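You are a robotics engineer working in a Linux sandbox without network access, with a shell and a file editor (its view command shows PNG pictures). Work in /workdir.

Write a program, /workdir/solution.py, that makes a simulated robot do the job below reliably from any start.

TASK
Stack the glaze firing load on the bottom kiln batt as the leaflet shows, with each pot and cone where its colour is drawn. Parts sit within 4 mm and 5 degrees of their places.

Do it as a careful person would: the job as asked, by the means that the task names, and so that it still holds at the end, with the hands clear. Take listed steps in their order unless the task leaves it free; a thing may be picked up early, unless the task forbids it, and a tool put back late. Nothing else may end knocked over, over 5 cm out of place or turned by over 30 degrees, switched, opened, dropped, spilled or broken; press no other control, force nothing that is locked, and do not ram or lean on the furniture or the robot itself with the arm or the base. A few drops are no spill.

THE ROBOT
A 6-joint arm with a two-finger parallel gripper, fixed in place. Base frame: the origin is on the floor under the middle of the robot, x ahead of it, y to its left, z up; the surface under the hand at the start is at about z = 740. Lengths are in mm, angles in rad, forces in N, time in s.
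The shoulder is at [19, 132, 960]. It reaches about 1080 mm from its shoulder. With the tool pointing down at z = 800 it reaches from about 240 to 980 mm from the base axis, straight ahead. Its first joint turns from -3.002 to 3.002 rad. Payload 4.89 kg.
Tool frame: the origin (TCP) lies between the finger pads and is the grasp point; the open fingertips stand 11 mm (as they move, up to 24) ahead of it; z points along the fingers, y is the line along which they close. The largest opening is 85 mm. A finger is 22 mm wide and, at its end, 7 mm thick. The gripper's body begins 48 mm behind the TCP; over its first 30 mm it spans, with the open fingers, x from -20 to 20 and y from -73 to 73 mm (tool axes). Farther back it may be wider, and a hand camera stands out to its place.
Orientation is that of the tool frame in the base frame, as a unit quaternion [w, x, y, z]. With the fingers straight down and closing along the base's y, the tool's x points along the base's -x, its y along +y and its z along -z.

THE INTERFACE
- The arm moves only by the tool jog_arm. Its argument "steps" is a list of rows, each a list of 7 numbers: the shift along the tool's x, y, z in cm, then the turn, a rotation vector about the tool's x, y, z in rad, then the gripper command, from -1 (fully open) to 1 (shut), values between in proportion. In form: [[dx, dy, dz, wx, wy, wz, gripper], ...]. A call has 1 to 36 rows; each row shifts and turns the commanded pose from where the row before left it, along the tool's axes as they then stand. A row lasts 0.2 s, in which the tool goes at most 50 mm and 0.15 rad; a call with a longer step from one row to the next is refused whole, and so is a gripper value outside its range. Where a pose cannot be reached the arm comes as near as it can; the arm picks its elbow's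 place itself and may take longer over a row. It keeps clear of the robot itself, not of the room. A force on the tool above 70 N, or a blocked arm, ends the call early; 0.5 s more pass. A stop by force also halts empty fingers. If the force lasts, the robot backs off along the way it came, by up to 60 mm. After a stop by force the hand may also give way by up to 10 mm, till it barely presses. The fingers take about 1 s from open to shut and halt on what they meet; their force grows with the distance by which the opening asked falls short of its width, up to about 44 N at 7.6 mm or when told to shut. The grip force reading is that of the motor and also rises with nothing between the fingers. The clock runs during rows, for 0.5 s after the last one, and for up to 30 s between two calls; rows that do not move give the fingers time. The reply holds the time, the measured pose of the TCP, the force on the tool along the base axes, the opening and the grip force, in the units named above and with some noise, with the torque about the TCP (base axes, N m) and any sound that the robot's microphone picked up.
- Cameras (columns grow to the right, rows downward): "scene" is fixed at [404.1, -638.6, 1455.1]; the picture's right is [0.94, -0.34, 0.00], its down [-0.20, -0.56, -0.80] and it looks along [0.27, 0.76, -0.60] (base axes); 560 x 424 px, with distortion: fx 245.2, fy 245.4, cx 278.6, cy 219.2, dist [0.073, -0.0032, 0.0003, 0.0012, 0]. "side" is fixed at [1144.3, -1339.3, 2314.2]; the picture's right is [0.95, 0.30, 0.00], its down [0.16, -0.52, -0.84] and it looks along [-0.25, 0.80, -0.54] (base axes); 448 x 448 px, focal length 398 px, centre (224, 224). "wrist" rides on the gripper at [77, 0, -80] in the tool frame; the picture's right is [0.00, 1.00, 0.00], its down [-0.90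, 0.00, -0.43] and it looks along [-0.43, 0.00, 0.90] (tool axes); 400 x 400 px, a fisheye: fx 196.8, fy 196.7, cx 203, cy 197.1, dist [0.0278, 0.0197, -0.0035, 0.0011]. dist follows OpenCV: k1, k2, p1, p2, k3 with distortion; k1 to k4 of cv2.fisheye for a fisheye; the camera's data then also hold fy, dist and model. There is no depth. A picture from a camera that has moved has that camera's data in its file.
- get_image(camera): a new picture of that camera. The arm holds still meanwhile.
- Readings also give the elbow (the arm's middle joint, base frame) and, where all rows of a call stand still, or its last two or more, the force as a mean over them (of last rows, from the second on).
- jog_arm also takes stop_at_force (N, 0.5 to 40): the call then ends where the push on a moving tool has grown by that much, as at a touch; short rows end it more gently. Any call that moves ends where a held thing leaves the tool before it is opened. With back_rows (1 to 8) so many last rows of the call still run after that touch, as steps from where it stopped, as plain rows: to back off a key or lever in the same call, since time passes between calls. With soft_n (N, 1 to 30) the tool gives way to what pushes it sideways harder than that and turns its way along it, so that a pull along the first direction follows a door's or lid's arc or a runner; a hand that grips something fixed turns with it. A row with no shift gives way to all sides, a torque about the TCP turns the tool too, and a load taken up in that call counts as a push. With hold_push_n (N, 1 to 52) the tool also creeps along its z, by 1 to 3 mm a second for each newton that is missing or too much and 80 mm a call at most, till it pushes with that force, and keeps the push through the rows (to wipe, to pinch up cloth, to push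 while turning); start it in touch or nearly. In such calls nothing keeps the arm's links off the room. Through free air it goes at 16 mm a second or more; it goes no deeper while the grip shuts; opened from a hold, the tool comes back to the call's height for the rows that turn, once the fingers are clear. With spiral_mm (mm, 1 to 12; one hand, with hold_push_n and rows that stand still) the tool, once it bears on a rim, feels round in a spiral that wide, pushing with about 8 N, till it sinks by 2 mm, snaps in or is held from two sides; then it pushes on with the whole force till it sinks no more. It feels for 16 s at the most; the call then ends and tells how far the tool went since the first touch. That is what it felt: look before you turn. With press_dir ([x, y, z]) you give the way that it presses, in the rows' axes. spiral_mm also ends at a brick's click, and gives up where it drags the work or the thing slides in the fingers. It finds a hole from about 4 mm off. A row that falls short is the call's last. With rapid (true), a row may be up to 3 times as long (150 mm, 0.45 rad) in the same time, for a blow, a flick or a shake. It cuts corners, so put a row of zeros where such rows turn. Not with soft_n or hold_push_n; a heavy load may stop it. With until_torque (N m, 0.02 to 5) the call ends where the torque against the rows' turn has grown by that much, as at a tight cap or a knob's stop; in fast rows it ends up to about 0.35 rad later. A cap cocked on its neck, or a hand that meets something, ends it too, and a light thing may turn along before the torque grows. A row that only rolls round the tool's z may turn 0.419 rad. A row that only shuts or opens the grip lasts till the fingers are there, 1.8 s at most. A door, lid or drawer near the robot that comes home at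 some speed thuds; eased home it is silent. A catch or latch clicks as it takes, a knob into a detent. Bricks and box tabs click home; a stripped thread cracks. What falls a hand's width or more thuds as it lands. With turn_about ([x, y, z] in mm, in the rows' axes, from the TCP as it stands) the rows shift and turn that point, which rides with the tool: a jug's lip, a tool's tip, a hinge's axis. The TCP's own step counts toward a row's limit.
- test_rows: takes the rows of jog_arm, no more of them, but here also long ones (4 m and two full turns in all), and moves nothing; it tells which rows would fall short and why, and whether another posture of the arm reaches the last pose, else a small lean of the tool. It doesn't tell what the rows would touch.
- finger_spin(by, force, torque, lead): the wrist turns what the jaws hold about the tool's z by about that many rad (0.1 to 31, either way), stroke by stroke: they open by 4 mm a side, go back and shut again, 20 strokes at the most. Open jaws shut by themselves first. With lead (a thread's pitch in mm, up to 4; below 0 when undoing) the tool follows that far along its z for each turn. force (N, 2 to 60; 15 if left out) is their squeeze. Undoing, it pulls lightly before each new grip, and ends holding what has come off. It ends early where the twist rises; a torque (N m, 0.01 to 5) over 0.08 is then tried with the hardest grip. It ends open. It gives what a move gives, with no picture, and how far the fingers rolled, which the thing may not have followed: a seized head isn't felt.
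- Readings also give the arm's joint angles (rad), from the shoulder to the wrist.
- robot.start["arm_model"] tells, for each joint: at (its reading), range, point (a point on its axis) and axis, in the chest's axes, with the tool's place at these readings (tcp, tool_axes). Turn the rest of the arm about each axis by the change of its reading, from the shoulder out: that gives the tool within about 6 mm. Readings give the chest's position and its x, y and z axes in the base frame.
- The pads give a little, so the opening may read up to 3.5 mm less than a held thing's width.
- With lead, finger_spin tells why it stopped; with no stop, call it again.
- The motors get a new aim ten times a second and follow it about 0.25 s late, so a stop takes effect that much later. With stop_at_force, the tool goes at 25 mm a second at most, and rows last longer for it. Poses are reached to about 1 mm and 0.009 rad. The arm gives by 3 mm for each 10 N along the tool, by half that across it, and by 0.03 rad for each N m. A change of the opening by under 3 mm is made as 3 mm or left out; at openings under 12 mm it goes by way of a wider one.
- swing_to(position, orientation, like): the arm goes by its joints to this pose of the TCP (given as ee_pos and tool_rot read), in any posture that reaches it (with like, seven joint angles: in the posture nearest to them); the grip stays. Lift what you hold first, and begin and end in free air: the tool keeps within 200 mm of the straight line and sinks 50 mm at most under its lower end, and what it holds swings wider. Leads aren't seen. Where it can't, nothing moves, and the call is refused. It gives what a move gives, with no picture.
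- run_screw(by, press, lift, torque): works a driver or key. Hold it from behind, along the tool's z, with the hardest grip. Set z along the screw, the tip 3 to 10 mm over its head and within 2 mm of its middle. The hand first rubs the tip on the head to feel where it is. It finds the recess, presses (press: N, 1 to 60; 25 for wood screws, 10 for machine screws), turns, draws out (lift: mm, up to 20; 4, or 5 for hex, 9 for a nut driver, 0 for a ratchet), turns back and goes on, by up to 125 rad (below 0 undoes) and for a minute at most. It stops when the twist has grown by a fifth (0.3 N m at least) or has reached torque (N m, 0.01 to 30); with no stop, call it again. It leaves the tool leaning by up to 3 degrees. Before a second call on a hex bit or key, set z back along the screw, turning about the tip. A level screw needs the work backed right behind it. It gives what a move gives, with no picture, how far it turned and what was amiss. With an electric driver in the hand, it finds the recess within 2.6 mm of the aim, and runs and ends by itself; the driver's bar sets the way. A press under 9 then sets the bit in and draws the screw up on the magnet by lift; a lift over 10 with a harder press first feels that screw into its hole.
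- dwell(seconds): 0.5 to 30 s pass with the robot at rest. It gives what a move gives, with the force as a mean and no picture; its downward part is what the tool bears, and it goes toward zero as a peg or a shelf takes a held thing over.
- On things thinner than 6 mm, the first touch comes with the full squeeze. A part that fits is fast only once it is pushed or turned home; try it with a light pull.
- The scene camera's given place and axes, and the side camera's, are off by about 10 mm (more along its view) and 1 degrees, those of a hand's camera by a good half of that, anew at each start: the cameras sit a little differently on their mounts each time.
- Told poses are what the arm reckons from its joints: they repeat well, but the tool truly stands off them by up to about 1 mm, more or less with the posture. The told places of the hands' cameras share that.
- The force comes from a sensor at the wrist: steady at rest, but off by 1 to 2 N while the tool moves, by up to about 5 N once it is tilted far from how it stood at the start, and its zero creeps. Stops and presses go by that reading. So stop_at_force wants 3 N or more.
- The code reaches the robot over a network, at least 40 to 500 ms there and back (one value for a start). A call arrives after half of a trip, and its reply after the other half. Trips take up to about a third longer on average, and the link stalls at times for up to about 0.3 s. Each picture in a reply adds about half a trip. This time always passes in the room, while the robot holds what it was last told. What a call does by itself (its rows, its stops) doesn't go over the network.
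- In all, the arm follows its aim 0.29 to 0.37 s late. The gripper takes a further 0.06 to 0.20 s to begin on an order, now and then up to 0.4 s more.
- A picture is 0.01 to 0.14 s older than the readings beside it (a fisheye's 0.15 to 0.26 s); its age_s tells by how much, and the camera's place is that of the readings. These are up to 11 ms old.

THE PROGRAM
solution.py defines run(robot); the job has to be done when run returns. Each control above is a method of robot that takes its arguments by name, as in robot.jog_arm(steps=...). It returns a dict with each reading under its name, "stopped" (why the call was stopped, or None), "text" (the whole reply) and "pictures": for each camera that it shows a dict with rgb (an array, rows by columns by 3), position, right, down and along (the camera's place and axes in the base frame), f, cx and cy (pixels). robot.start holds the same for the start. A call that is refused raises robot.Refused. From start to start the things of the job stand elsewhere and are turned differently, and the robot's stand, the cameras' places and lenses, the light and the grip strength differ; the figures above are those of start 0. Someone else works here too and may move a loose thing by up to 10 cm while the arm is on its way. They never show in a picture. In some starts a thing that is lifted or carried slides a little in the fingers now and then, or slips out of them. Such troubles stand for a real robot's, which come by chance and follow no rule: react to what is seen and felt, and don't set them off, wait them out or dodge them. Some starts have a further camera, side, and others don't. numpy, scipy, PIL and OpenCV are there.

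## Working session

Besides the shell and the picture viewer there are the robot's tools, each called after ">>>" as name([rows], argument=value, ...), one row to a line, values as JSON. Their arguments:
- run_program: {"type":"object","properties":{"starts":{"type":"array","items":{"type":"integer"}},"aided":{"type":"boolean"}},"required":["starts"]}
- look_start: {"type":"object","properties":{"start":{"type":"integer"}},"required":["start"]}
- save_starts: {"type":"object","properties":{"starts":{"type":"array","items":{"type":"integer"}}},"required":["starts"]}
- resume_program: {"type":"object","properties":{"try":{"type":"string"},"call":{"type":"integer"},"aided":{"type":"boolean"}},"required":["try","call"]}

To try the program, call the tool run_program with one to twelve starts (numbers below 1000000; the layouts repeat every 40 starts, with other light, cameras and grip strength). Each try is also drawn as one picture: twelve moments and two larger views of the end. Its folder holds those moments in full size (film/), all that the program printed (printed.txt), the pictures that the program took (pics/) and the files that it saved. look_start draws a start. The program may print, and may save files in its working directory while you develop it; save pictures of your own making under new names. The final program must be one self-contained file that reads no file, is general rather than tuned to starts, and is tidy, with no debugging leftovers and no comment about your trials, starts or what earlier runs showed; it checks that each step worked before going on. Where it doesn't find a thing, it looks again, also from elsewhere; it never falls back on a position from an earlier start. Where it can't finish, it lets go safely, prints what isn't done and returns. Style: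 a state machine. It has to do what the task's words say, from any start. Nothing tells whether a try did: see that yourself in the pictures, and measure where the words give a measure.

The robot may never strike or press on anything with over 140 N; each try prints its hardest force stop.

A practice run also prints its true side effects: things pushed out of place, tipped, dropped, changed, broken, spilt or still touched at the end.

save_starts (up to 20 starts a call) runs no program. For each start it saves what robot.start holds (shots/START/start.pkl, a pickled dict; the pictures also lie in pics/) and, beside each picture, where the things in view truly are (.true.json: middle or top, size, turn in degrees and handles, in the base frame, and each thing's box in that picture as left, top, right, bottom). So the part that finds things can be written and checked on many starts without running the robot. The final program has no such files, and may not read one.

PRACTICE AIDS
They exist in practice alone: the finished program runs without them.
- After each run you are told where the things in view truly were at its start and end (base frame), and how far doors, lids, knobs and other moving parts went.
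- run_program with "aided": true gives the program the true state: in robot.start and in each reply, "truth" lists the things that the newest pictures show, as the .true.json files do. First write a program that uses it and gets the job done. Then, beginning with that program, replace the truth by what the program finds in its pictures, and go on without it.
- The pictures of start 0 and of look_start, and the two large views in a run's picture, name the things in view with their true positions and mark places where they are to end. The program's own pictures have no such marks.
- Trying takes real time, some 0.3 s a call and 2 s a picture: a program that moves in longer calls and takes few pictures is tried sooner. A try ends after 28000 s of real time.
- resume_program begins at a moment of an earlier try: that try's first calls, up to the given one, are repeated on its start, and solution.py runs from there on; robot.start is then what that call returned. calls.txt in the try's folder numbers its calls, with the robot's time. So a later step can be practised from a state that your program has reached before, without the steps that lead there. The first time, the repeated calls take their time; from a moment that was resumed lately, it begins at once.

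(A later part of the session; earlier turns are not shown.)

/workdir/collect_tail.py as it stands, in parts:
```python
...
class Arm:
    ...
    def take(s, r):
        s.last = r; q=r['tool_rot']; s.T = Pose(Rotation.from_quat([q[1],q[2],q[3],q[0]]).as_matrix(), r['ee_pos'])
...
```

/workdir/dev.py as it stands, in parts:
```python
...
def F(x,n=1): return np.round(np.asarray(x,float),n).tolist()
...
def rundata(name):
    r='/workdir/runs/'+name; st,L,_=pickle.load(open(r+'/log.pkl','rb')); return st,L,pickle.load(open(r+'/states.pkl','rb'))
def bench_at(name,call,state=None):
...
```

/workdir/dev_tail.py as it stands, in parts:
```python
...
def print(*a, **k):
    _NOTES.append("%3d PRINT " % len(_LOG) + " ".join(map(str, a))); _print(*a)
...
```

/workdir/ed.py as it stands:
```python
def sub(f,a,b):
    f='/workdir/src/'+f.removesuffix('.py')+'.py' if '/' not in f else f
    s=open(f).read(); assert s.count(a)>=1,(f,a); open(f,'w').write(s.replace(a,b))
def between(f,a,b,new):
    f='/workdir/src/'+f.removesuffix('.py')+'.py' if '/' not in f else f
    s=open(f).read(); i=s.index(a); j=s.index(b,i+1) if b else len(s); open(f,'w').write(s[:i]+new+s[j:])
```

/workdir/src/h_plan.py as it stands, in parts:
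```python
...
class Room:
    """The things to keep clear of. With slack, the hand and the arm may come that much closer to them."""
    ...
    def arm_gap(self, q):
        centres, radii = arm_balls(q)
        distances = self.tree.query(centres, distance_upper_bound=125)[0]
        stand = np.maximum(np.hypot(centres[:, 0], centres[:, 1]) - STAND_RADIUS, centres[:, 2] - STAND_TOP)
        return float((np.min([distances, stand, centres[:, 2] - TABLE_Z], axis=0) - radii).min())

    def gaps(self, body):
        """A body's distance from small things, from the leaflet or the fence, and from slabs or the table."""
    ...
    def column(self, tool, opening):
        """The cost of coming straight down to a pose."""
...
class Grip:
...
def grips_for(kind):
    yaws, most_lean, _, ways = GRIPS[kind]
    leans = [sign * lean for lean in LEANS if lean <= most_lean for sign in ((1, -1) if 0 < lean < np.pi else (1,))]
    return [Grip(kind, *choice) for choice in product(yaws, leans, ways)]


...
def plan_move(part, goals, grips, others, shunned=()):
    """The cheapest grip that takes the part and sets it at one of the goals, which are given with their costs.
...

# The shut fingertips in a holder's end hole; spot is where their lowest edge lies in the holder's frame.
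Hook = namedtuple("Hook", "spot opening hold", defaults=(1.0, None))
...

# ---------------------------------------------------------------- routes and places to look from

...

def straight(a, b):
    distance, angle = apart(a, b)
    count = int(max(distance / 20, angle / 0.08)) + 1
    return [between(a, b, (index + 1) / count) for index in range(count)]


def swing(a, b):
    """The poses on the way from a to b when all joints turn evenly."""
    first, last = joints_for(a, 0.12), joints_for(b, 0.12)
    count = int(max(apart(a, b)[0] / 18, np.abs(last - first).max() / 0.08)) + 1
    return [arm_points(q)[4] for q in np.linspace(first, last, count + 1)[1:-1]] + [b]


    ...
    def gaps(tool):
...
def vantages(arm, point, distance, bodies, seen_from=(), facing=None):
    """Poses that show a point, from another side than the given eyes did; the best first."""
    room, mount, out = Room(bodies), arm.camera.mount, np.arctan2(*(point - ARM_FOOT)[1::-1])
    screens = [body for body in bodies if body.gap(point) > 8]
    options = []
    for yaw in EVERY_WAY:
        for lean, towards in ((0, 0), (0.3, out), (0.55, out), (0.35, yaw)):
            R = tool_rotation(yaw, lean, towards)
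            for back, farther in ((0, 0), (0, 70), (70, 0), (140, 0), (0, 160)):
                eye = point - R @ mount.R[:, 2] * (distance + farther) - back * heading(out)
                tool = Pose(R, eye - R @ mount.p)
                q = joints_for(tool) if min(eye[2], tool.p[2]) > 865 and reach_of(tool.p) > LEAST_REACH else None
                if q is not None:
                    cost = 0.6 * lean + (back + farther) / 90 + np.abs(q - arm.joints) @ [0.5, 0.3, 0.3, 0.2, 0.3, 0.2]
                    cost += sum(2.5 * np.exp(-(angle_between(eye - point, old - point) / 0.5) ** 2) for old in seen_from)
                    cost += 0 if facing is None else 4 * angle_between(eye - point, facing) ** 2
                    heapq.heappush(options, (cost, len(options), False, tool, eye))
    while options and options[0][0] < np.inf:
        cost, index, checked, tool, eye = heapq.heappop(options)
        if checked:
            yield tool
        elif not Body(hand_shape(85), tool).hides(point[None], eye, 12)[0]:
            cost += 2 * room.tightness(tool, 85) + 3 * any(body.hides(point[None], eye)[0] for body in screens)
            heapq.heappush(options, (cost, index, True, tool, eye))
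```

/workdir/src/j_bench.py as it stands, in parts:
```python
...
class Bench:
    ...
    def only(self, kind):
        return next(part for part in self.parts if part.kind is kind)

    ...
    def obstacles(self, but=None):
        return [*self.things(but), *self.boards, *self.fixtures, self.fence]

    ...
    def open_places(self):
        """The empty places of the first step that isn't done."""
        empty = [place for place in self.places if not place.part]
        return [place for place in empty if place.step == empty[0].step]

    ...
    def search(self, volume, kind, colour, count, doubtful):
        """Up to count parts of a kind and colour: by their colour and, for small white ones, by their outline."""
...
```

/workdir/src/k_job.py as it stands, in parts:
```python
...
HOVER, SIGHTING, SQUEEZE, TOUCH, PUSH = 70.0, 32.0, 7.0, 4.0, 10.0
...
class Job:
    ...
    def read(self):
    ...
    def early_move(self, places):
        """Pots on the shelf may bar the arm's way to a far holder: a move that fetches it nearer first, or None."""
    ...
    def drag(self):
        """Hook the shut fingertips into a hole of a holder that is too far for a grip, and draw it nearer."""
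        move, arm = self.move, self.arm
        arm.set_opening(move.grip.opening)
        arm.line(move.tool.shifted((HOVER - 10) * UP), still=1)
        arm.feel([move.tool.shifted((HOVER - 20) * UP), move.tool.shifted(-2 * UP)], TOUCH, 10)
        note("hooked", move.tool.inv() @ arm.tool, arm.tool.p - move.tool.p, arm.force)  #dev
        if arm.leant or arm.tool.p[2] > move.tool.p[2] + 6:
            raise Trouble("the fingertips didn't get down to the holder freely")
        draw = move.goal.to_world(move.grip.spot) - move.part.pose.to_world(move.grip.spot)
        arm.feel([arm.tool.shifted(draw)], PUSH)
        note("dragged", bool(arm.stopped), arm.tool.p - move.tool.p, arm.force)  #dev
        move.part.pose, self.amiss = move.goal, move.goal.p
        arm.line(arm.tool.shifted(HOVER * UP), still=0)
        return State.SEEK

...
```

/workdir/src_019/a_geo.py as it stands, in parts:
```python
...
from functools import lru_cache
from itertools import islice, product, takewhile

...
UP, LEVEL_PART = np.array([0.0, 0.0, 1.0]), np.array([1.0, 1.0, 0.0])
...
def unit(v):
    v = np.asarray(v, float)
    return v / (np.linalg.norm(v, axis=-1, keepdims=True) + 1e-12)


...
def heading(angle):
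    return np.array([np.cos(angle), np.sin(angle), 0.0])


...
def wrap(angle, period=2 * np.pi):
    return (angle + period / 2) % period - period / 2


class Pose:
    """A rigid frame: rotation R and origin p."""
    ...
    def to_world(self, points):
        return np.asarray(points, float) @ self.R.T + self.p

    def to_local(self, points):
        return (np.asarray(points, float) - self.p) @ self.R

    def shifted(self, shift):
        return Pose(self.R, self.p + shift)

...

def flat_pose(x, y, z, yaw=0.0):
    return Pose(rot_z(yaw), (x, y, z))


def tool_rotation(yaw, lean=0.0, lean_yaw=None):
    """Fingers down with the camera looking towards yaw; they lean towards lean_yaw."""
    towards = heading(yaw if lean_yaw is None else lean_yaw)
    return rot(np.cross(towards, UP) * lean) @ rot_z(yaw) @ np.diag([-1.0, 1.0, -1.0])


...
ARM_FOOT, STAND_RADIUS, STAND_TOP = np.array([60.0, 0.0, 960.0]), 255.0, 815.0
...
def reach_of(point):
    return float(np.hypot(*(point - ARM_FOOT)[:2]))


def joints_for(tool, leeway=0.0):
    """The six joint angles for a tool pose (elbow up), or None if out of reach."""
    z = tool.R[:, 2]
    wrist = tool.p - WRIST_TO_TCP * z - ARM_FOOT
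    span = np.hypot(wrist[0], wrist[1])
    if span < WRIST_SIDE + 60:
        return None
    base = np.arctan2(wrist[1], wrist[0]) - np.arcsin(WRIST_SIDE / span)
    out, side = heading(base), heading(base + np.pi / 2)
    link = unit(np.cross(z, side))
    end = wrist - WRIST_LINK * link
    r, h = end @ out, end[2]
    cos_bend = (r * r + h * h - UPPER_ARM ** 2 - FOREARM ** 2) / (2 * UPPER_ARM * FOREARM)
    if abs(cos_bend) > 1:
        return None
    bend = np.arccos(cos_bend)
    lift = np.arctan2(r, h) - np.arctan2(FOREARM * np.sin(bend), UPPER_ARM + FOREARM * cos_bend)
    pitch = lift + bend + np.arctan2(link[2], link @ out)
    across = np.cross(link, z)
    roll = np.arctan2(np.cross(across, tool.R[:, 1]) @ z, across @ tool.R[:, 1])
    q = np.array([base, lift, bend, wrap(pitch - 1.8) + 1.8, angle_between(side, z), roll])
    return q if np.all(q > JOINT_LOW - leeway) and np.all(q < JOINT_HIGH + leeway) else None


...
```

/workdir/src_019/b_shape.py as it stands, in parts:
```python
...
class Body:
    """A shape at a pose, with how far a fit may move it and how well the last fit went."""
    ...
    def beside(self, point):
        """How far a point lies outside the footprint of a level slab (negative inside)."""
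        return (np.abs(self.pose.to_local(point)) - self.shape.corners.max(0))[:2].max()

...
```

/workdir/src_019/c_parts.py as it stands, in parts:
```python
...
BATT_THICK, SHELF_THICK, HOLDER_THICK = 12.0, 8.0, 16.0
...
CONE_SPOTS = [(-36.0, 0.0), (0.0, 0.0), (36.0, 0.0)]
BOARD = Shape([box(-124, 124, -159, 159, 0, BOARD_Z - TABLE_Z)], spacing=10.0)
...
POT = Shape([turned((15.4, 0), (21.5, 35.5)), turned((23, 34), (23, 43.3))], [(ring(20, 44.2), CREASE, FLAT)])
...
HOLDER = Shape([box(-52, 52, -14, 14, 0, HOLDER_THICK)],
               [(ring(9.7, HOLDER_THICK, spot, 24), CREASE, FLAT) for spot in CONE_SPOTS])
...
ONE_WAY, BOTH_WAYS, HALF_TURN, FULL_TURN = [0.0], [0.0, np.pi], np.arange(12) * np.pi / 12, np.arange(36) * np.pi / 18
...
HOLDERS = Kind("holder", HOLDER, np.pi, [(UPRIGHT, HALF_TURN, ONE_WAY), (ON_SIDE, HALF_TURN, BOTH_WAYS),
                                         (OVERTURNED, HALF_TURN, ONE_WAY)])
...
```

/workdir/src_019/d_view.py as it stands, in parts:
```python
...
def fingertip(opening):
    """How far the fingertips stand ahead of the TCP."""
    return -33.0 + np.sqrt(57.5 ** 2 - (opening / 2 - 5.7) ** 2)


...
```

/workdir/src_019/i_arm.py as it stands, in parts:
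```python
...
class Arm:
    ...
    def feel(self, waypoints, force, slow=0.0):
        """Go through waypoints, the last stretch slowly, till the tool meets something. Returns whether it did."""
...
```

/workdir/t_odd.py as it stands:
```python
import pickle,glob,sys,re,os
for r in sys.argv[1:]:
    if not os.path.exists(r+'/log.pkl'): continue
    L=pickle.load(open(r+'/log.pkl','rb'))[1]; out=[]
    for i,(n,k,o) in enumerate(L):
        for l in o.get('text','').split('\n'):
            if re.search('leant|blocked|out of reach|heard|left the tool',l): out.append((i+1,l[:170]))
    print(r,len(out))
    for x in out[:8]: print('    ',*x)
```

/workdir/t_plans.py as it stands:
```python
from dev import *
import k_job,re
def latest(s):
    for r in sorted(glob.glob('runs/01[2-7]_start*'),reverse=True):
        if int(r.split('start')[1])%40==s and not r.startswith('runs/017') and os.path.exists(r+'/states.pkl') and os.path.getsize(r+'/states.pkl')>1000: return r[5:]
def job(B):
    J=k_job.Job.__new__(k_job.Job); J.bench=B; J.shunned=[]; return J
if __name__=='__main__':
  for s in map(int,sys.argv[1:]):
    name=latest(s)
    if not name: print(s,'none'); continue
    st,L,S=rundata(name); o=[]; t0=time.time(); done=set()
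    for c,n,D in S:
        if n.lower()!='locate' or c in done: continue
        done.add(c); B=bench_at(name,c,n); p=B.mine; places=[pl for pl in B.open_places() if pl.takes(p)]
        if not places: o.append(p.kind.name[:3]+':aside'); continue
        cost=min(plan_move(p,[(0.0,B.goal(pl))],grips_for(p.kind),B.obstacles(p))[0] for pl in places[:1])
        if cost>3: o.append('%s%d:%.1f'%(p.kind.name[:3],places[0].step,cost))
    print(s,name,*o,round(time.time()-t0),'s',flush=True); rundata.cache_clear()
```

```bash
cd /workdir && export OMP_NUM_THREADS=1 OPENBLAS_NUM_THREADS=1 && sed -i 's/\]\[-3:\]:/][-6:]:/' t_end.py t_comp.py && python t_end.py runs/020_* && python t_odd.py runs/020_*; python t_cones.py runs/020_*; python t_comp.py runs/020_* | tail -6; awk '$1>=205' runs/020_start1106/notes.txt | grep -v "candidates\|track\|in hand" | cut -c1-230 | head -90
```

```text
runs/020_start1083 15 worst (2.3, 'white') dz 0 turn (0, 'yellow') tilt 0
runs/020_start1085 15 worst (2.6, 'pink') dz 0 turn (0, 'yellow') tilt 0
runs/020_start1088 15 worst (1.5, 'red') dz 0 turn (1, 'white') tilt 0
runs/020_start1089 15 worst (2.7, 'white') dz 0 turn (0, 'yellow') tilt 0
runs/020_start1093 15 worst (2.6, 'red') dz 0 turn (2, 'red') tilt 0
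runs/020_start1095 15 worst (3.5, 'red') dz 0 turn (0, 'yellow') tilt 0
runs/020_start1101 15 worst (2.2, 'pink') dz 0 turn (1, 'white') tilt 0
runs/020_start1106 15 worst (291.6, 'red') dz 81 turn (63, 'holder') tilt 0
runs/020_start1083 0
runs/020_start1085 0
runs/020_start1088 0
runs/020_start1089 0
runs/020_start1093 0
runs/020_start1095 0
runs/020_start1101 0
runs/020_start1106 0
16 err mean 0.46249999999999947 sd 0.8550402037331345 [0.9 1.  1.  1.  1.2 1.3 1.7 1.8]
('020_start1101', 370, 'red', 4.299999999999997, 3.0, 3.0)
('020_start1088', 'white', [(263, 123.0), (285, 124.0), (293, 125.0), (332, 124.0)])
('020_start1101', 'red', [(335, 61.0), (358, 63.0), (381, 64.0), (404, 63.0), (415, 60.0)])
('020_start1101', 'white', [(303, 59.0), (335, 58.0), (358, 60.0), (404, 59.0)])
shelf mean [0.24, -0.2] sd [0.85, 0.68] max 2.0
pink mean [0.08, -0.56] sd [1.11, 0.79] max 2.7
green mean [0.38, -0.91] sd [0.8, 0.69] max 2.0
holder mean [-0.95, -0.41] sd [0.88, 1.05] max 2.2
red f mean [-1.33, -0.08] sd [0.9, 1.57] max 3.4
white f mean [-0.95, -0.7] sd [1.43, 1.09] max 2.9
205 1081 dragged False [-37.07 -15.18 -2.14] [0.50 0.60 -0.90]
206 1084 == SEEK
212 1103 recheck terracotta holder <937.7 413.3 748.9 y86.0 t0.4> 0.75 615 0.20
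212 1103 found terracotta holder <937.8 413.3 749.0 y86.0 t0.0> 0.75 615 True
212 1103 recheck red cone <882.7 397.9 749.9 y-148.7 t0.3> 0.66 174 0.64
212 1103 recheck white cone <887.9 278.2 750.7 y-26.7 t0.3> 0.74 129 0.69
212 1103 recheck grey cone <885.5 338.1 750.0 y93.3 t0.3> 0.53 175 0.51
212 1103 == CHOOSE
212 1103 look ahead inf
212 1107 plan aside holder inf None
212 1114 plan drag 2.51 ([36.00 -0.00 11.00] <937.6 447.3 786.4 y-145.8 t148.5> [0.30 1.24 0.73 2.51 1.42 -0.26] <929.1 403.6 749.0 y107.9 t0.0>)
212 1114 == LOCATE
214 1132 locate [-0.06 -0.07 -0.00] 0.83 0.92 205 (0.99 0.81 0.92)
214 1132 == DRAG
217 1146 hooked <1.4 0.3 1.2 y0.1 t0.2> [-0.60 -0.07 -1.79] [-0.70 0.20 -1.50]
218 1151 dragged False [-22.30 -11.47 -1.69] [-0.30 0.80 -0.70]
219 1154 == SEEK
225 1179 recheck red cone <881.9 397.9 751.1 y-142.4 t1.1> 0.46 212 0.43
225 1179 recheck white cone <888.8 277.6 751.0 y-30.6 t1.0> 0.58 187 0.55
225 1179 recheck grey cone <885.1 337.9 750.9 y92.8 t0.5> 0.57 196 0.52
225 1179 recheck terracotta holder <924.3 405.4 749.0 y94.3 t0.7> 0.76 644 0.23
225 1179 found terracotta holder <924.2 405.4 749.0 y94.2 t0.0> 0.75 604 True
225 1179 == CHOOSE
225 1180 look ahead inf
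225 1184 plan aside holder inf None
225 1185 plan drag 3.76 ([36.00 -0.00 11.00] <921.0 440.8 786.6 y-138.6 t154.2> [0.29 1.22 0.73 2.36 1.39 -0.40] <920.8 401.6 749.0 y103.1 t0.0>)
225 1185 == LOCATE
227 1199 locate [-0.08 -0.07 0.00] 0.84 0.88 203 (0.99 0.86 0.89)
227 1199 == DRAG
230 1214 hooked <0.4 0.4 -0.1 y-0.1 t0.2> [-0.53 0.03 -0.09] [-0.90 0.00 -0.50]
231 1217 dragged False [-9.03 -4.27 -0.59] [0.20 0.60 -1.70]
232 1221 == SEEK
238 1246 recheck red cone <882.7 397.1 751.2 y-148.3 t1.1> 0.50 211 0.45
238 1246 recheck white cone <888.3 277.8 751.1 y-29.8 t0.6> 0.64 201 0.59
238 1246 recheck grey cone <884.3 338.5 751.3 y99.6 t1.1> 0.48 191 0.46
238 1247 recheck terracotta holder <921.0 405.1 749.2 y96.9 t0.4> 0.73 626 0.72
238 1247 == CHOOSE
238 1247 look ahead inf
238 1251 plan aside holder inf None
238 1251 plan drag inf None
238 1252 plan step 6: green pot at [66.0, 36.0] on the shelf <780.7 -161.1 749.0 y108.7 t0.0> 0.59 (39 12 0.00 7.00 0.00 [-0.40 0.79 1.38 2.17 1.57 -0.99])
238 1252 == LOCATE
240 1268 locate [-0.04 -0.03 0.00] 0.70 0.99 106 (0.94 0.99)
240 1268 == PICK
243 1279 gripped <-0.7 -0.1 -0.2 y0.4 t0.3> [-0.20 -0.10 -0.30] 45.50 17.90
245 1286 == CARRY
246 1293 == PLACE
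248 1305 touch True [0.53 0.32 0.52] [-0.10 -0.20 0.00]
248 1305 == RELEASE
250 1312 == CHECK
251 1314 check <-1.1 -0.8 0.0 y-33.2 t0.0> 0.74 109
251 1314 == CHOOSE
251 1316 plan step 6: pink pot at [-66.0, 36.0] on the shelf <879.7 -241.7 749.0 y109.7 t0.0> 0.70 (39 12 0.00 7.00 0.14 [-0.44 0.99 1.02 2.15 1.57 -0.00])
251 1316 == LOCATE
253 1324 locate [-0.07 0.15 0.00] 0.69 0.97 114 (0.98)
253 1324 == PICK
256 1336 gripped <0.3 0.7 0.2 y0.0 t0.4> [-0.50 0.00 -0.20] 46.00 17.80
258 1343 == CARRY
259 1350 == PLACE
261 1363 touch True [0.40 -0.09 0.51] [0.00 0.20 -0.10]
261 1363 == RELEASE
263 1371 == CHECK
264 1373 check <-0.7 -0.2 0.0 y-32.6 t0.0> 0.69 114
264 1373 == CHOOSE
264 1373 plan step 7: terracotta holder at [0.0, -48.0] on the shelf <920.9 405.1 749.0 y96.9 t0.0> inf None
264 1378 plan aside holder inf None
264 1378 plan drag inf None
264 PRINT choose: there is no grip for step 7: terracotta holder at [0.0, -48.0] on the shelf
264 1378 == RECOVER
264 1378 == SEEK
270 1410 recheck red cone <883.6 397.9 751.2 y-148.3 t0.8> 0.52 188 0.45
270 1410 recheck white cone <887.7 278.2 750.8 y-26.8 t0.9> 0.55 180 0.54
270 1410 recheck grey cone <884.7 337.8 750.9 y95.8 t0.7> 0.54 185 0.49
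270 1410 recheck terracotta holder <921.0 405.0 749.1 y97.0 t0.5> 0.74 573 0.74
270 1410 == CHOOSE
270 1410 plan step 7: terracotta holder at [0.0, -48.0] on the shelf <921.1 405.0 749.0 y96.9 t0.0> inf None
270 1416 plan aside holder inf None
270 1416 plan drag inf None
270 PRINT choose: there is no grip for step 7: terracotta holder at [0.0, -48.0] on the shelf
270 1416 == RECOVER
270 1416 == SEEK
276 1444 recheck red cone <882.5 395.5 752.5 y-137.2 t2.1> 0.49 211 0.47
276 1444 recheck white cone <888.0 277.8 751.0 y-31.9 t0.3> 0.63 177 0.59
276 1444 recheck grey cone <884.8 338.9 751.6 y101.8 t0.7> 0.47 196 0.43
276 1444 recheck terracotta holder <920.8 405.1 749.2 y96.9 t0.9> 0.73 622 0.72
276 1444 == CHOOSE
276 1444 plan step 7: terracotta holder at [0.0, -48.0] on the shelf <921.1 405.1 749.0 y96.9 t0.0> inf None
276 1450 plan aside holder inf None
276 1450 plan drag inf None
276 PRINT choose: there is no grip for step 7: terracotta holder at [0.0, -48.0] on the shelf
```

```bash
cd /workdir && export OMP_NUM_THREADS=1 OPENBLAS_NUM_THREADS=1 && awk '$1>=185 && $1<=205' runs/020_start1106/notes.txt | grep -v "candidates\|track\|in hand" | cut -c1-230; echo; grep -h "plan aside\|plan drag\|dragged\|found terracotta\|plan step 7\|look ahead" runs/013_start66/notes.txt runs/018_start1026/notes.txt | cut -c1-220; cat t_early.py t_far.py
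```

```text
186  965 gripped <0.4 -0.4 0.2 y-0.0 t0.2> [-0.40 -0.20 0.60] 29.50 16.80
188  974 == CARRY
189  983 == PLACE
196 1022 probe 0 True [0.46 0.12 1.18] [-0.20 -0.30 -2.90]
196 1022 == RELEASE
198 1029 == CHECK
199 1031 check <-1.0 -0.6 0.0 y-0.0 t0.0> 0.66 399
199 1031 == CHOOSE
199 1031 look ahead inf
199 1035 plan aside holder inf None
199 1040 plan drag 1.44 ([-36.00 -0.00 11.00] <965.5 387.3 785.9 y37.6 t142.8> [0.20 1.23 0.81 2.64 1.30 2.77] <944.0 409.5 749.0 y73.0 t0.0>)
199 1040 == LOCATE
201 1062 locate [-0.48 -0.58 0.00] 0.80 0.90 152 (0.90)
201 1062 == DRAG
204 1075 hooked <-1.2 0.2 1.4 y0.2 t0.1> [0.03 -0.18 -1.84] [-0.40 0.30 -1.40]
205 1081 dragged False [-37.07 -15.18 -2.14] [0.50 0.60 -0.90]

 47  306 found terracotta holder <959.0 425.1 749.0 y106.3 t0.0> 0.75 True
225 1446 plan step 7: terracotta holder at [0.0, -48.0] on the shelf <959.0 425.1 749.0 y106.3 t0.0> inf None
225 1455 plan aside holder inf None
225 1476 plan drag 1.05 ([-36.00 0.00 11.00] <964.4 387.0 785.9 y37.6 t142.8> [0.20 1.23 0.81 2.65 1.30 2.77] <942.8 409.2 749.0 y73.0 t0.0>)
231 1526 dragged False [-36.58 -16.44 -2.03] [2.00 1.30 0.90]
238 1551 found terracotta holder <936.0 411.8 749.0 y85.6 t0.0> 0.75 True
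238 1552 plan step 7: terracotta holder at [0.0, -48.0] on the shelf <936.0 411.8 749.0 y85.6 t0.0> inf None
238 1562 plan aside holder 7.93 (2.00 None 42 7.00 -0.42 3.14 True 48.88 [0.16 1.24 0.64 2.09 1.21 2.11] <746.9 -226.2 749.0 y133.6 t0.0>)
250 1665 plan step 7: terracotta holder at [0.0, -48.0] on the shelf <745.6 -226.0 749.0 y133.4 t0.0> 0.70 (2.00 None 0.00 7.00 0.00 3.14 [-0.51 0.79 1.45 2.24 1.57 0.31])
 45  132 found terracotta holder <959.0 423.0 749.0 y106.1 t0.0> 0.71 1077 True
206  888 look ahead inf
206  894 plan aside holder inf None
206  901 plan drag 1.05 ([-36.00 0.00 11.00] <964.3 384.8 785.9 y37.5 t142.8> [0.20 1.23 0.82 2.65 1.30 2.77] <942.8 407.1 749.0 y72.9 t0.0>)
212  937 dragged False [-36.08 -15.25 -1.74] [1.80 -0.10 1.80]
219  954 found terracotta holder <937.1 411.0 749.0 y85.7 t0.0> 0.73 616 True
219  954 look ahead inf
219  965 plan aside holder 8.38 (2.00 None -42 7.00 -0.42 3.14 True 48.88 [0.16 1.24 0.63 2.09 1.21 2.11] <598.5 478.1 740.0 y-166.6 t0.0>)
233 1076 look ahead 0.69
259 1180 plan step 7: terracotta holder at [0.0, -48.0] on the shelf <598.8 478.0 740.0 y-166.3 t0.0> 0.69 (2.00 None 0.00 7.00 0.00 3.14 [0.54 0.80 1.46 2.26 1.57 0.30])
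326 1496 plan aside cone 24.20 (1.30 None 28 11.00 0.38 3.14 True 27.50 [0.33 1.02 1.29 2.93 1.64 -0.04] <743.8 -300.2 753.5 y116.1 t90.0>)
339 1577 plan aside cone 24.24 (1.30 None 28 11.00 0.00 3.14 True 33.87 [0.33 1.06 0.99 2.30 1.64 0.24] <804.2 -169.0 753.5 y77.2 t90.0>)
352 1683 plan aside cone 7.48 (1.30 None 21 11.00 0.61 3.14 True 40.99 [0.27 1.07 1.29 3.12 1.32 -0.50] <745.4 -227.9 749.0 y-18.4 t0.0>)
from t_far import *
import k_job
from t_plans import job
for s in map(int,sys.argv[1:]):
    t0=time.time(); B,H,known=step7(s); o=[s,known]
    for pl in B.places:
        if pl.step==6:
            p=pl.part; pl.part=None; B.parts.remove(p)
    J=job(B)
    for k in range(4):
        m=J.early_move(B.open_places())
        if not m: break
        if isinstance(m.grip,Hook): o+=['drag',round(np.linalg.norm(m.goal.to_world(m.grip.spot)-H.pose.to_world(m.grip.spot)))]
        else: o+=['aside',round(m.grip.cost,1),m.grip.rough,round(m.grip.opening)]
        o+=['gap',round(Room(B.obstacles(H)).arm_gap(joints_for(m.tool))),'|']
        H.pose=m.goal
    pots=[Body(POT,B.goal(pl)) for pl in B.open_places()]
    o+=['then',round(plan_move(H,[(0.0,B.goal(B.places[-4]))],grips_for(HOLDERS),B.obstacles(H)+pots)[0],1)]
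    print(*o,round(time.time()-t0),'s',flush=True)
from dev import *
from lay import truth
import re
def leaflet_of(s):
    for f in sorted(glob.glob('runs/*_start*/notes.txt'),reverse=True):
        if int(f.split('start')[1].split('/')[0])%40==s:
            m=[l for l in open(f) if ' plates ' in l]
            if m:
                x=re.findall(r'<([-\d.]+) ([-\d.]+) [-\d.]+ y([-\d.]+)',m[-1])
                if len(x)>2: return tuple(map(float,x[2])),True
    T=truth(s); sh=named(T,'shelf')[0]['centre']; b=named(T,'batt')[0]['centre']
    return (sh[0]-152,sh[1]-270,88),False
def step7(s):
    T=truth(s); lp,known=leaflet_of(s)
    L=Body(LEAFLET,Pose(rot_z(np.radians(lp[2]))@rot([LEAFLET_SLOPE,0,0]),[lp[0],lp[1],743.5]))
    batt=Part(BATTS,'white',tpose(named(T,'batt')[0]),STANDING); shp=tpose(named(T,'shelf')[0])
    B=Bench([batt],L); B.places=places_for(['blue','yellow','teal','pink','green'],['red','white','grey'])
    for pl in B.places:
        if pl.step<7:
            p=Part(pl.kind,pl.colour,B.goal(pl),STANDING); B.parts.append(p); B.fill(pl,p)
    h=named(T,'holder')[0]; H=Part(HOLDERS,'terracotta',flat_pose(*h['centre'][:2],BOARD_Z,np.radians(h['yaw'])),STANDING); B.parts.append(H)
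    c=[t for t in named(T,'firing cone')]; P=[flat_pose(*t['centre'][:2],BOARD_Z,np.radians(t['yaw']))@flat_pose(0,2.25,0) for t in c]
    if len(P)==2: P.append(between(P[0],P[1],.5))
    for p,col in zip(P,['red','white','grey']): B.parts.append(Part(CONES,col,p,STANDING))
    B.add_rack(); B.fixtures.append(Body(BATTENS,shp))
    B.boards=[Body(BOARD,Pose(shp.R,[*shp.p[:2],TABLE_Z])@flat_pose(0,-85,0)),Body(BOARD,flat_pose(*B.area.to_world((-290,-220,0))[:2],TABLE_Z,shp.yaw))]
    return B,H,known
def aside(B,H):
    others=B.obstacles(H); goals=[(0.0,p) for p in B.resting_poses(H)[:4]]
    c,g,t,_=plan_move(H,goals,grips_for(HOLDERS)+rough_grips_for(HOLDERS),others)
    return c,g and (g.sort[0].place,round(np.degrees(g.sort[1])),round(g.opening))
if __name__=='__main__':
  for s in map(int,sys.argv[1:]):
    t0=time.time(); B,H,known=step7(s); o=[s,known]
    for k in range(3):
        c=plan_move(H,[(0.0,B.goal(B.places[-4]))],grips_for(HOLDERS),B.obstacles(H))[0]; o+=['direct',round(c,1)]
        if c<np.inf: break
        c,g=aside(B,H); o+=['aside',round(c,1),g]
        d,hook,tool,goal=plan_drag(H,B.obstacles(H)); o+=['drag',round(d,1),tool and (round(180-np.degrees(tool.tilt)),F(hook.spot),round(np.linalg.norm(goal.to_world(hook.spot)-H.pose.to_world(hook.spot))))]
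        if (c<np.inf and g[2]==42) or tool is None: break
        H.pose=goal
    print(*o,round(time.time()-t0),'s',flush=True)
```

View /workdir/runs/020_start1106/film.png

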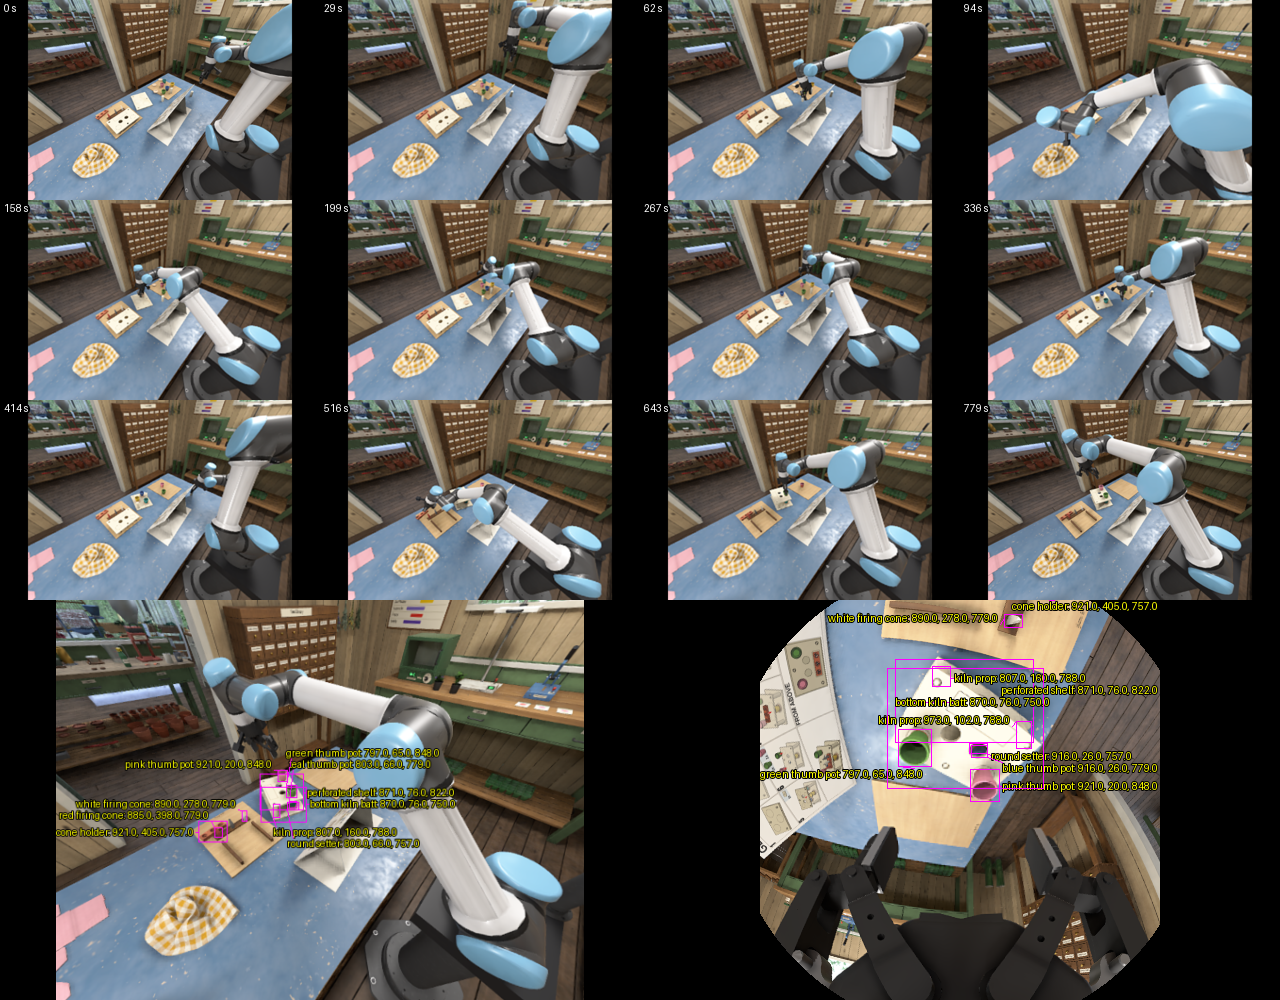

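```bash
cd /workdir && export OMP_NUM_THREADS=1 OPENBLAS_NUM_THREADS=1 && cat > t.py <<'E'
from dev import *
import re
rows=[]
for f in sorted(glob.glob('runs/0[12]*/notes.txt')):
    N=open(f).read()
    if 'dragged' not in N: continue
    name=f.split('/')[1]
    try: st,L,S=rundata(name)
    except Exception: continue
    for k,(c,n,D) in enumerate(S):
        if n!='DRAG': continue
        m=[l for l in N.split('\n') if 'dragged' in l and c<int(l.split()[0])<c+7]
        if not m: continue
        c2=int(m[0].split()[0]); P=lambda D:[Pose(*p[2]) for p in D['parts'] if p[0]=='holder']
        a=P(D)[0]; D2=next(x[2] for x in S[k:] if x[1]=='CHOOSE')
        if not P(D2): continue
        b=P(D2)[0]; t0,t1=(np.array(L[j][2]['ee_pos']) for j in (c2-2,c2-1)); draw=(t1-t0)*LEVEL_PART
        spot=[l for l in N.split('\n') if 'plan drag' in l and int(l.split()[0])<=c][-1]; sp=list(map(float,re.search(r'\(\[([^\]]+)\]',spot)[1].split())); x=36*np.sign(sp[0])
        turn=wrap(b.yaw-a.yaw,np.pi); b=flat_pose(*b.p,a.yaw+turn); moved=b.to_world((x,0,0))-a.to_world((x,0,0))
        side=np.cross(np.sign(x)*a.R[:,0],draw)[2]
        print(name,c,'spot',F(sp),'draw',F(draw[:2]),'hole moved',F(moved[:2]),'side',F(side),'turn',F(np.degrees(turn)),'L',F(side/turn,0),'reach',F([reach_of(a.p),reach_of(b.p)],0))
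    rundata.cache_clear()
E
timeout 500 python t.py
```

```text
013_start61 220 spot [-36.8, 3.2, 13.0] draw [-35.2, -17.2] hole moved [-35.8, -16.1] side -38.3 turn -19.3 L 114.0 reach [1013.0, 985.0]
013_start66 227 spot [-36.0, 0.0, 11.0] draw [-36.7, -16.0] hole moved [-35.2, -14.4] side -39.7 turn -20.4 L 111.0 reach [994.0, 968.0]
013_start76 224 spot [-36.0, 0.0, 11.0] draw [-38.5, -10.9] hole moved [-35.5, -9.7] side -38.6 turn -15.2 L 146.0 reach [973.0, 946.0]
014_start178 246 spot [36.0, 0.0, 11.0] draw [-7.3, -22.2] hole moved [-6.5, -20.3] side 19.3 turn 8.6 L 128.0 reach [1020.0, 1003.0]
014_start178 259 spot [36.0, 0.0, 11.0] draw [-8.4, -24.3] hole moved [-6.8, -19.9] side 18.5 turn 7.8 L 137.0 reach [1003.0, 985.0]
014_start65 238 spot [36.0, 0.0, 11.0] draw [-36.0, -18.5] hole moved [-32.3, -16.2] side -31.6 turn -11.6 L 156.0 reach [1003.0, 972.0]
016_start35 233 spot [-36.0, -0.0, 11.0] draw [-37.9, -13.5] hole moved [-32.4, -12.2] side -39.1 turn -15.4 L 146.0 reach [943.0, 918.0]
017_start123 322 spot [-36.0, 0.0, 11.0] draw [-36.8, -16.1] hole moved [-35.2, -14.8] side -40.1 turn -19.9 L 116.0 reach [951.0, 924.0]
017_start128 288 spot [39.3, 0.4, 13.0] draw [-36.1, -16.9] hole moved [-35.3, -15.6] side 5.6 turn 3.5 L 92.0 reach [1029.0, 991.0]
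017_start129 255 spot [-36.0, -0.0, 11.0] draw [-34.9, -18.9] hole moved [-31.5, -17.2] side -31.1 turn -11.5 L 154.0 reach [1011.0, 981.0]
017_start131 281 spot [-36.0, -0.0, 11.0] draw [-35.9, -16.3] hole moved [-32.5, -15.3] side -39.4 turn -14.0 L 161.0 reach [968.0, 941.0]
017_start131 295 spot [-36.0, -0.0, 11.0] draw [-35.6, -16.6] hole moved [-31.0, -12.2] side -38.5 turn -16.9 L 131.0 reach [941.0, 918.0]
018_start1003 204 spot [-36.0, 0.0, 11.0] draw [-36.2, -15.1] hole moved [-32.5, -12.3] side -39.2 turn -18.2 L 123.0 reach [952.0, 929.0]
018_start1008 202 spot [40.5, 0.6, 14.0] draw [-36.0, -17.0] hole moved [-35.8, -16.9] side 5.8 turn 3.7 L 89.0 reach [1028.0, 988.0]
018_start1015 195 spot [36.0, 0.0, 11.0] draw [-37.7, -11.4] hole moved [-33.8, -9.7] side -35.0 turn -13.6 L 148.0 reach [992.0, 964.0]
018_start1018 198 spot [36.0, -0.0, 11.0] draw [-9.6, -28.3] hole moved [-9.5, -24.7] side 24.5 turn 12.4 L 113.0 reach [1021.0, 1000.0]
018_start1018 212 spot [36.0, 0.0, 11.0] draw [-4.9, -14.4] hole moved [-3.8, -9.9] side 10.3 turn 3.6 L 164.0 reach [1000.0, 991.0]
018_start1021 196 spot [-36.8, 3.2, 13.0] draw [-35.4, -18.5] hole moved [-35.9, -18.4] side -38.8 turn -18.4 L 121.0 reach [1014.0, 984.0]
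018_start1021 209 spot [-36.0, 0.0, 11.0] draw [-26.4, -13.7] hole moved [-24.8, -13.9] side -25.2 turn -1.5 L 947.0 reach [984.0, 957.0]
018_start1026 208 spot [-36.0, 0.0, 11.0] draw [-36.8, -15.0] hole moved [-34.6, -13.2] side -39.5 turn -20.2 L 112.0 reach [994.0, 969.0]
018_start1036 218 spot [-36.0, 0.0, 11.0] draw [-37.8, -11.0] hole moved [-35.6, -8.1] side -38.0 turn -15.1 L 144.0 reach [972.0, 945.0]
018_start1036 231 spot [-36.0, 0.0, 11.0] draw [-39.1, -11.1] hole moved [-36.4, -10.0] side -40.6 turn -18.6 L 125.0 reach [945.0, 919.0]
019_start1042 197 spot [36.0, -0.0, 11.0] draw [-35.9, -18.5] hole moved [-33.9, -16.0] side 35.1 turn 17.7 L 114.0 reach [968.0, 939.0]
019_start1043 215 spot [-36.0, 0.0, 11.0] draw [-36.2, -14.3] hole moved [-32.7, -13.3] side -38.9 turn -8.2 L 273.0 reach [952.0, 922.0]
019_start1055 199 spot [36.0, 0.0, 11.0] draw [-38.2, -11.0] hole moved [-33.5, -8.6] side -35.5 turn -12.3 L 165.0 reach [994.0, 966.0]
020_start1083 198 spot [-36.0, -0.0, 11.0] draw [-37.0, -15.7] hole moved [-35.7, -14.0] side -40.1 turn -19.3 L 119.0 reach [950.0, 924.0]
020_start1088 195 spot [40.5, 0.6, 14.0] draw [-36.2, -17.4] hole moved [-37.1, -16.9] side 6.0 turn -0.2 L -1394.0 reach [1027.0, 986.0]
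020_start1089 221 spot [-36.0, -0.0, 11.0] draw [-35.2, -19.3] hole moved [-31.5, -19.1] side -31.3 turn -11.2 L 160.0 reach [1011.0, 979.0]
020_start1095 193 spot [36.0, -0.0, 11.0] draw [-38.3, -10.0] hole moved [-34.8, -8.7] side -35.8 turn -14.3 L 143.0 reach [992.0, 963.0]
020_start1101 198 spot [-36.8, 3.2, 13.0] draw [-35.4, -16.5] hole moved [-34.6, -16.4] side -38.3 turn -19.3 L 113.0 reach [1014.0, 987.0]
020_start1101 211 spot [-36.0, 0.0, 11.0] draw [-26.5, -14.3] hole moved [-21.3, -13.0] side -24.9 turn -9.8 L 145.0 reach [987.0, 967.0]
020_start1106 201 spot [-36.0, -0.0, 11.0] draw [-37.1, -15.0] hole moved [-34.4, -12.9] side -39.8 turn -20.1 L 113.0 reach [995.0, 970.0]
020_start1106 214 spot [36.0, -0.0, 11.0] draw [-21.7, -11.4] hole moved [-18.7, -7.9] side 20.9 turn 8.2 L 146.0 reach [970.0, 955.0]
020_start1106 227 spot [36.0, -0.0, 11.0] draw [-8.5, -4.3] hole moved [-4.8, -0.4] side 8.8 turn 2.6 L 194.0 reach [954.0, 951.0]
```

```bash
cd /workdir && export OMP_NUM_THREADS=1 OPENBLAS_NUM_THREADS=1 && cp -r src src_020 && cat > e1.py <<'E'
from ed import *
sub('a_geo','''def joints_for(''','''def azimuth_of(point):
    return float(np.arctan2(*(point - ARM_FOOT)[1::-1]))


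def joints_for(''')
sub('h_plan','np.arctan2(*(point - ARM_FOOT)[1::-1])','azimuth_of(point)')
sub('j_bench','np.arctan2(*(point - ARM_FOOT)[1::-1])','azimuth_of(point)')
between('h_plan','# The shut fingertips in a','# ---------------------------------------------------------------- routes','''# ---------------------------------------------------------------- dragging a holder that is too far for a grip

# The shut fingertips in a holder's end hole; spot is where their lowest edge lies in the holder's frame.
Hook = namedtuple("Hook", "spot opening hold", defaults=(1.0, None))
HOOK_PLAY = 3.0
DRAW_TURNS, DRAW_LENGTHS = np.radians([0, 25, -25, 50, -50, 75, -75, 100, -100]), (12, 20, 30, 40, 55, 70, 90)


def hooks_for(part, x, room):
    """The ways to set the fingertips into the hole at x, as (cost, tightness, hook, tool); the cheapest first."""
    options = []
    for depth, short in ((5.0, 0.0), (3.0, 3.3), (2.0, 4.5)):
        hole = part.pose.to_world((x, 0, HOLDER_THICK - depth))
        out = azimuth_of(hole)
        spot = hole - short * heading(out)
        for turn, lean, back in product(np.arange(-0.5, 0.6, 0.125), np.arange(0.45, 0.95, 0.1), BOTH_WAYS):
            R = tool_rotation(out + turn + back, lean, out + turn)
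            edge = min((R @ (side, 0, fingertip(0)) for side in (-11, 11)), key=lambda corner: corner[2])
            cost, tool = abs(turn) + abs(lean - 0.6) + short / 2, Pose(R, spot - edge)
            options.append((cost, room.column(tool, 0), Hook(part.pose.to_local(spot)), tool))
    return sorted((option for option in options if option[1] < np.inf), key=lambda option: sum(option[:2]))


def trailed(pose, x, draw):
    """Where a holder gets to when it is drawn by the hole at x: it trails like a long cart."""
    for _ in range(10):
        hook = pose.to_world((x, 0, 0)) + (draw - HOOK_PLAY * unit(draw)) / 10
        axis = np.sign(x) * (hook - pose.to_world((-2.5 * x, 0, 0)))
        pose = flat_pose(*hook, np.arctan2(axis[1], axis[0])) @ flat_pose(-x, 0, 0)
    return pose


def hardness(pose, room):
    """A quick measure of how hard it is to take a holder that lies there. Where no grip fits, it goes by the reach."""
    best = 8 + max(reach_of(pose.p) - 850, 0) / 10
    for grip in grips_for(HOLDERS)[::2]:
        if grip.cost < best:
            best = min(best, grip.cost + room.tightness(pose @ grip.approach, grip.opening))
    return best


def plan_drag(part, others):
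    """The cheapest way to draw a holder to where it is easier to take. Returns (cost, hook, tool at the part, goal)."""
    room, options, best = Room(others), [], (np.inf, None, None, None)
    flat = flat_pose(*part.pose.p[:2], part.pose.to_world(HOLDER.corners[:4])[:, 2].max(), part.pose.yaw)

    def margins(pose):
        """From small things, from slabs, and of the holder's middle from the edge of its board."""
        small, _, slab = room.gaps(Body(HOLDER, pose.shifted(3 * UP)))
        return small, slab, max([-40.0] + [-board.beside(pose.p) for board in room.slabs if board.shape is BOARD])

    needed = np.minimum((14, 1, 35), np.subtract(margins(flat), 1))
    hooks = {x: hooks_for(part, x, room) for x, _ in CONE_SPOTS[::2]}
    for x, turn in product(filter(hooks.get, hooks), DRAW_TURNS):
        for length in DRAW_LENGTHS:
            draw = -length * heading(azimuth_of(flat.to_world((x, 0, 0))) + turn)
            goal = trailed(flat, x, draw)
            if np.any(margins(goal) < needed):
                break
            options.append((hardness(goal, room) + length / 40 + 0.4 * abs(turn), x, draw, goal))
    for extra, x, draw, goal in sorted(options, key=cost_of):
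        for cost, tightness, hook, tool in hooks[x]:
            if extra + cost + tightness < best[0]:
                way = [room.tightness(pose, 0) for pose in straight(tool, tool.shifted(draw))]
                cost += max(tightness, *way, room.column(tool.shifted(draw), 0))
                best = min(best, (extra + cost, hook, tool, goal), key=cost_of)
    return best


''')
sub('a_geo','import islice, product, takewhile','import islice, product')
# straight() belongs with the geometry
s=open('src/h_plan.py').read(); i=s.index('def straight('); j=s.index('def swing('); piece=s[i:j]; open('src/h_plan.py','w').write(s[:i]+s[j:])
sub('a_geo','def flat_pose(',piece+'def flat_pose(')
sub('k_job','''        arm.feel([arm.tool.shifted(draw)], PUSH)''','''        arm.feel([arm.tool.shifted(draw + HOOK_PLAY * unit(draw))], PUSH)''')
E
python e1.py && python build.py && cat > t_drag.py <<'E'
from t_plans import *
import h_plan
def real(pose,x,draw,k):
    for _ in range(10):
        hook=pose.to_world((x,0,0))+draw/10; axis=np.sign(x)*(hook-pose.to_world((-k*x,0,0))); pose=flat_pose(*hook,np.arctan2(axis[1],axis[0]))@flat_pose(-x,0,0)
    return pose
for arg in sys.argv[2:]:
    name,_,call=arg.partition('@'); st,L,S=rundata(name)
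    call=int(call) if call else next(c for (c,n,D),(c2,n2,_) in zip(S,S[1:]) if n2=='DRAG')
    B=bench_at(name,call,'LOCATE' if '@' not in arg else 'CHOOSE'); H=B.only(HOLDERS); J=job(B); o=[name,F(H.pose.p[:2],0),round(np.degrees(H.pose.yaw))]; t0=time.time()
    for pl in B.places:
        if pl.step==6 and pl.part: B.parts.remove(pl.part); pl.part=None
    for k in range(5):
        m=J.early_move(B.open_places())
        if not m: break
        if isinstance(m.grip,Hook):
            d=m.goal.to_world(m.grip.spot)-H.pose.to_world(m.grip.spot); x=36*np.sign(m.grip.spot[0]); H.pose=real(flat_pose(*H.pose.p,H.pose.yaw),x,d*LEVEL_PART,float(sys.argv[1]))
            o+=['| drag',x,F(d[:2],0),'z',round(m.grip.spot[2]),'->',F(H.pose.p[:2],0),round(np.degrees(H.pose.yaw))]
        else: o+=['| aside',round(m.grip.cost,1),m.grip.rough,round(m.grip.opening)]; H.pose=m.goal
        o+=['gap',round(Room(B.obstacles(H)).arm_gap(joints_for(m.tool)))]
    pots=[Body(POT,B.goal(pl)) for pl in B.open_places()]
    print(*o,'| then',round(plan_move(H,[(0.0,B.goal(B.places[-4]))],grips_for(HOLDERS),B.obstacles(H)+pots)[0],1),round(time.time()-t0),'s',flush=True); rundata.cache_clear()
E
(timeout 560 python t_drag.py 2.5 020_start1106 020_start1106@212 020_start1106@238 020_start1101 020_start1095 020_start1089 020_start1088 > v/r0.txt 2>&1 &); timeout 560 python t_drag.py 2.5 020_start1083 019_start1042 018_start1036 018_start1018 017_start131 016_start35 014_start65 > v/r1.txt 2>&1; sleep 20; cat v/r0.txt v/r1.txt
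```

```text
2491 lines
020_start1106 [960.0, 425.0] 106 | drag -36.0 [-25.0, -83.0] z 11 -> [945.0, 344.0] 90 gap 9 | aside 4.3 True 49 gap 13 | then 0.7 18 s
020_start1106 [938.0, 413.0] 86 | drag 36.0 [18.0, -85.0] z 11 -> [946.0, 330.0] 70 gap 13 | aside 0.9 False 42 gap 18 | then 0.7 26 s
020_start1106 [921.0, 405.0] 97 | drag 36.0 [53.0, -69.0] z 11 -> [957.0, 338.0] 70 gap 31 | then 3.1 12 s
020_start1101 [939.0, 507.0] 104 | drag -36.0 [-41.0, -52.0] z 14 -> [910.0, 455.0] 84 gap 4 | drag -36.0 [-8.0, -4.0] z 11 -> [904.0, 451.0] 81 gap 24 | aside 1.1 False 42 gap 7 | then 0.6 29 s
020_start1083 [918.0, 410.0] 110 | drag 36.0 [-41.0, -53.0] z 11 -> [892.0, 367.0] 139 gap 35 | then 1.2 15 s
019_start1042 [927.0, 430.0] 147 | drag 36.0 [-24.0, -13.0] z 11 -> [906.0, 423.0] 157 gap 33 | then 2.2 18 s
018_start1036 [982.0, 310.0] 121 | drag -36.0 [-64.0, -19.0] z 11 -> [936.0, 296.0] 91 gap 14 | then 3.1 14 s
018_start1018 [439.0, 948.0] -164 | drag 36.0 [43.0, -75.0] z 11 -> [469.0, 892.0] -125 gap 4 | then 2.4 8 s
017_start131 [918.0, 448.0] 117 | drag 36.0 [-16.0, -86.0] z 11 -> [917.0, 376.0] 149 gap 31 | then 1.6 18 s
016_start35 [934.0, 356.0] 124 | drag 36.0 [-10.0, -36.0] z 11 -> [931.0, 326.0] 138 gap 33 | then 2.3 21 s
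014_start65 [940.0, 480.0] -102 | drag 36.0 [-33.0, -17.0] z 11 -> [914.0, 461.0] -113 gap 13 | then 2.9 11 s
```

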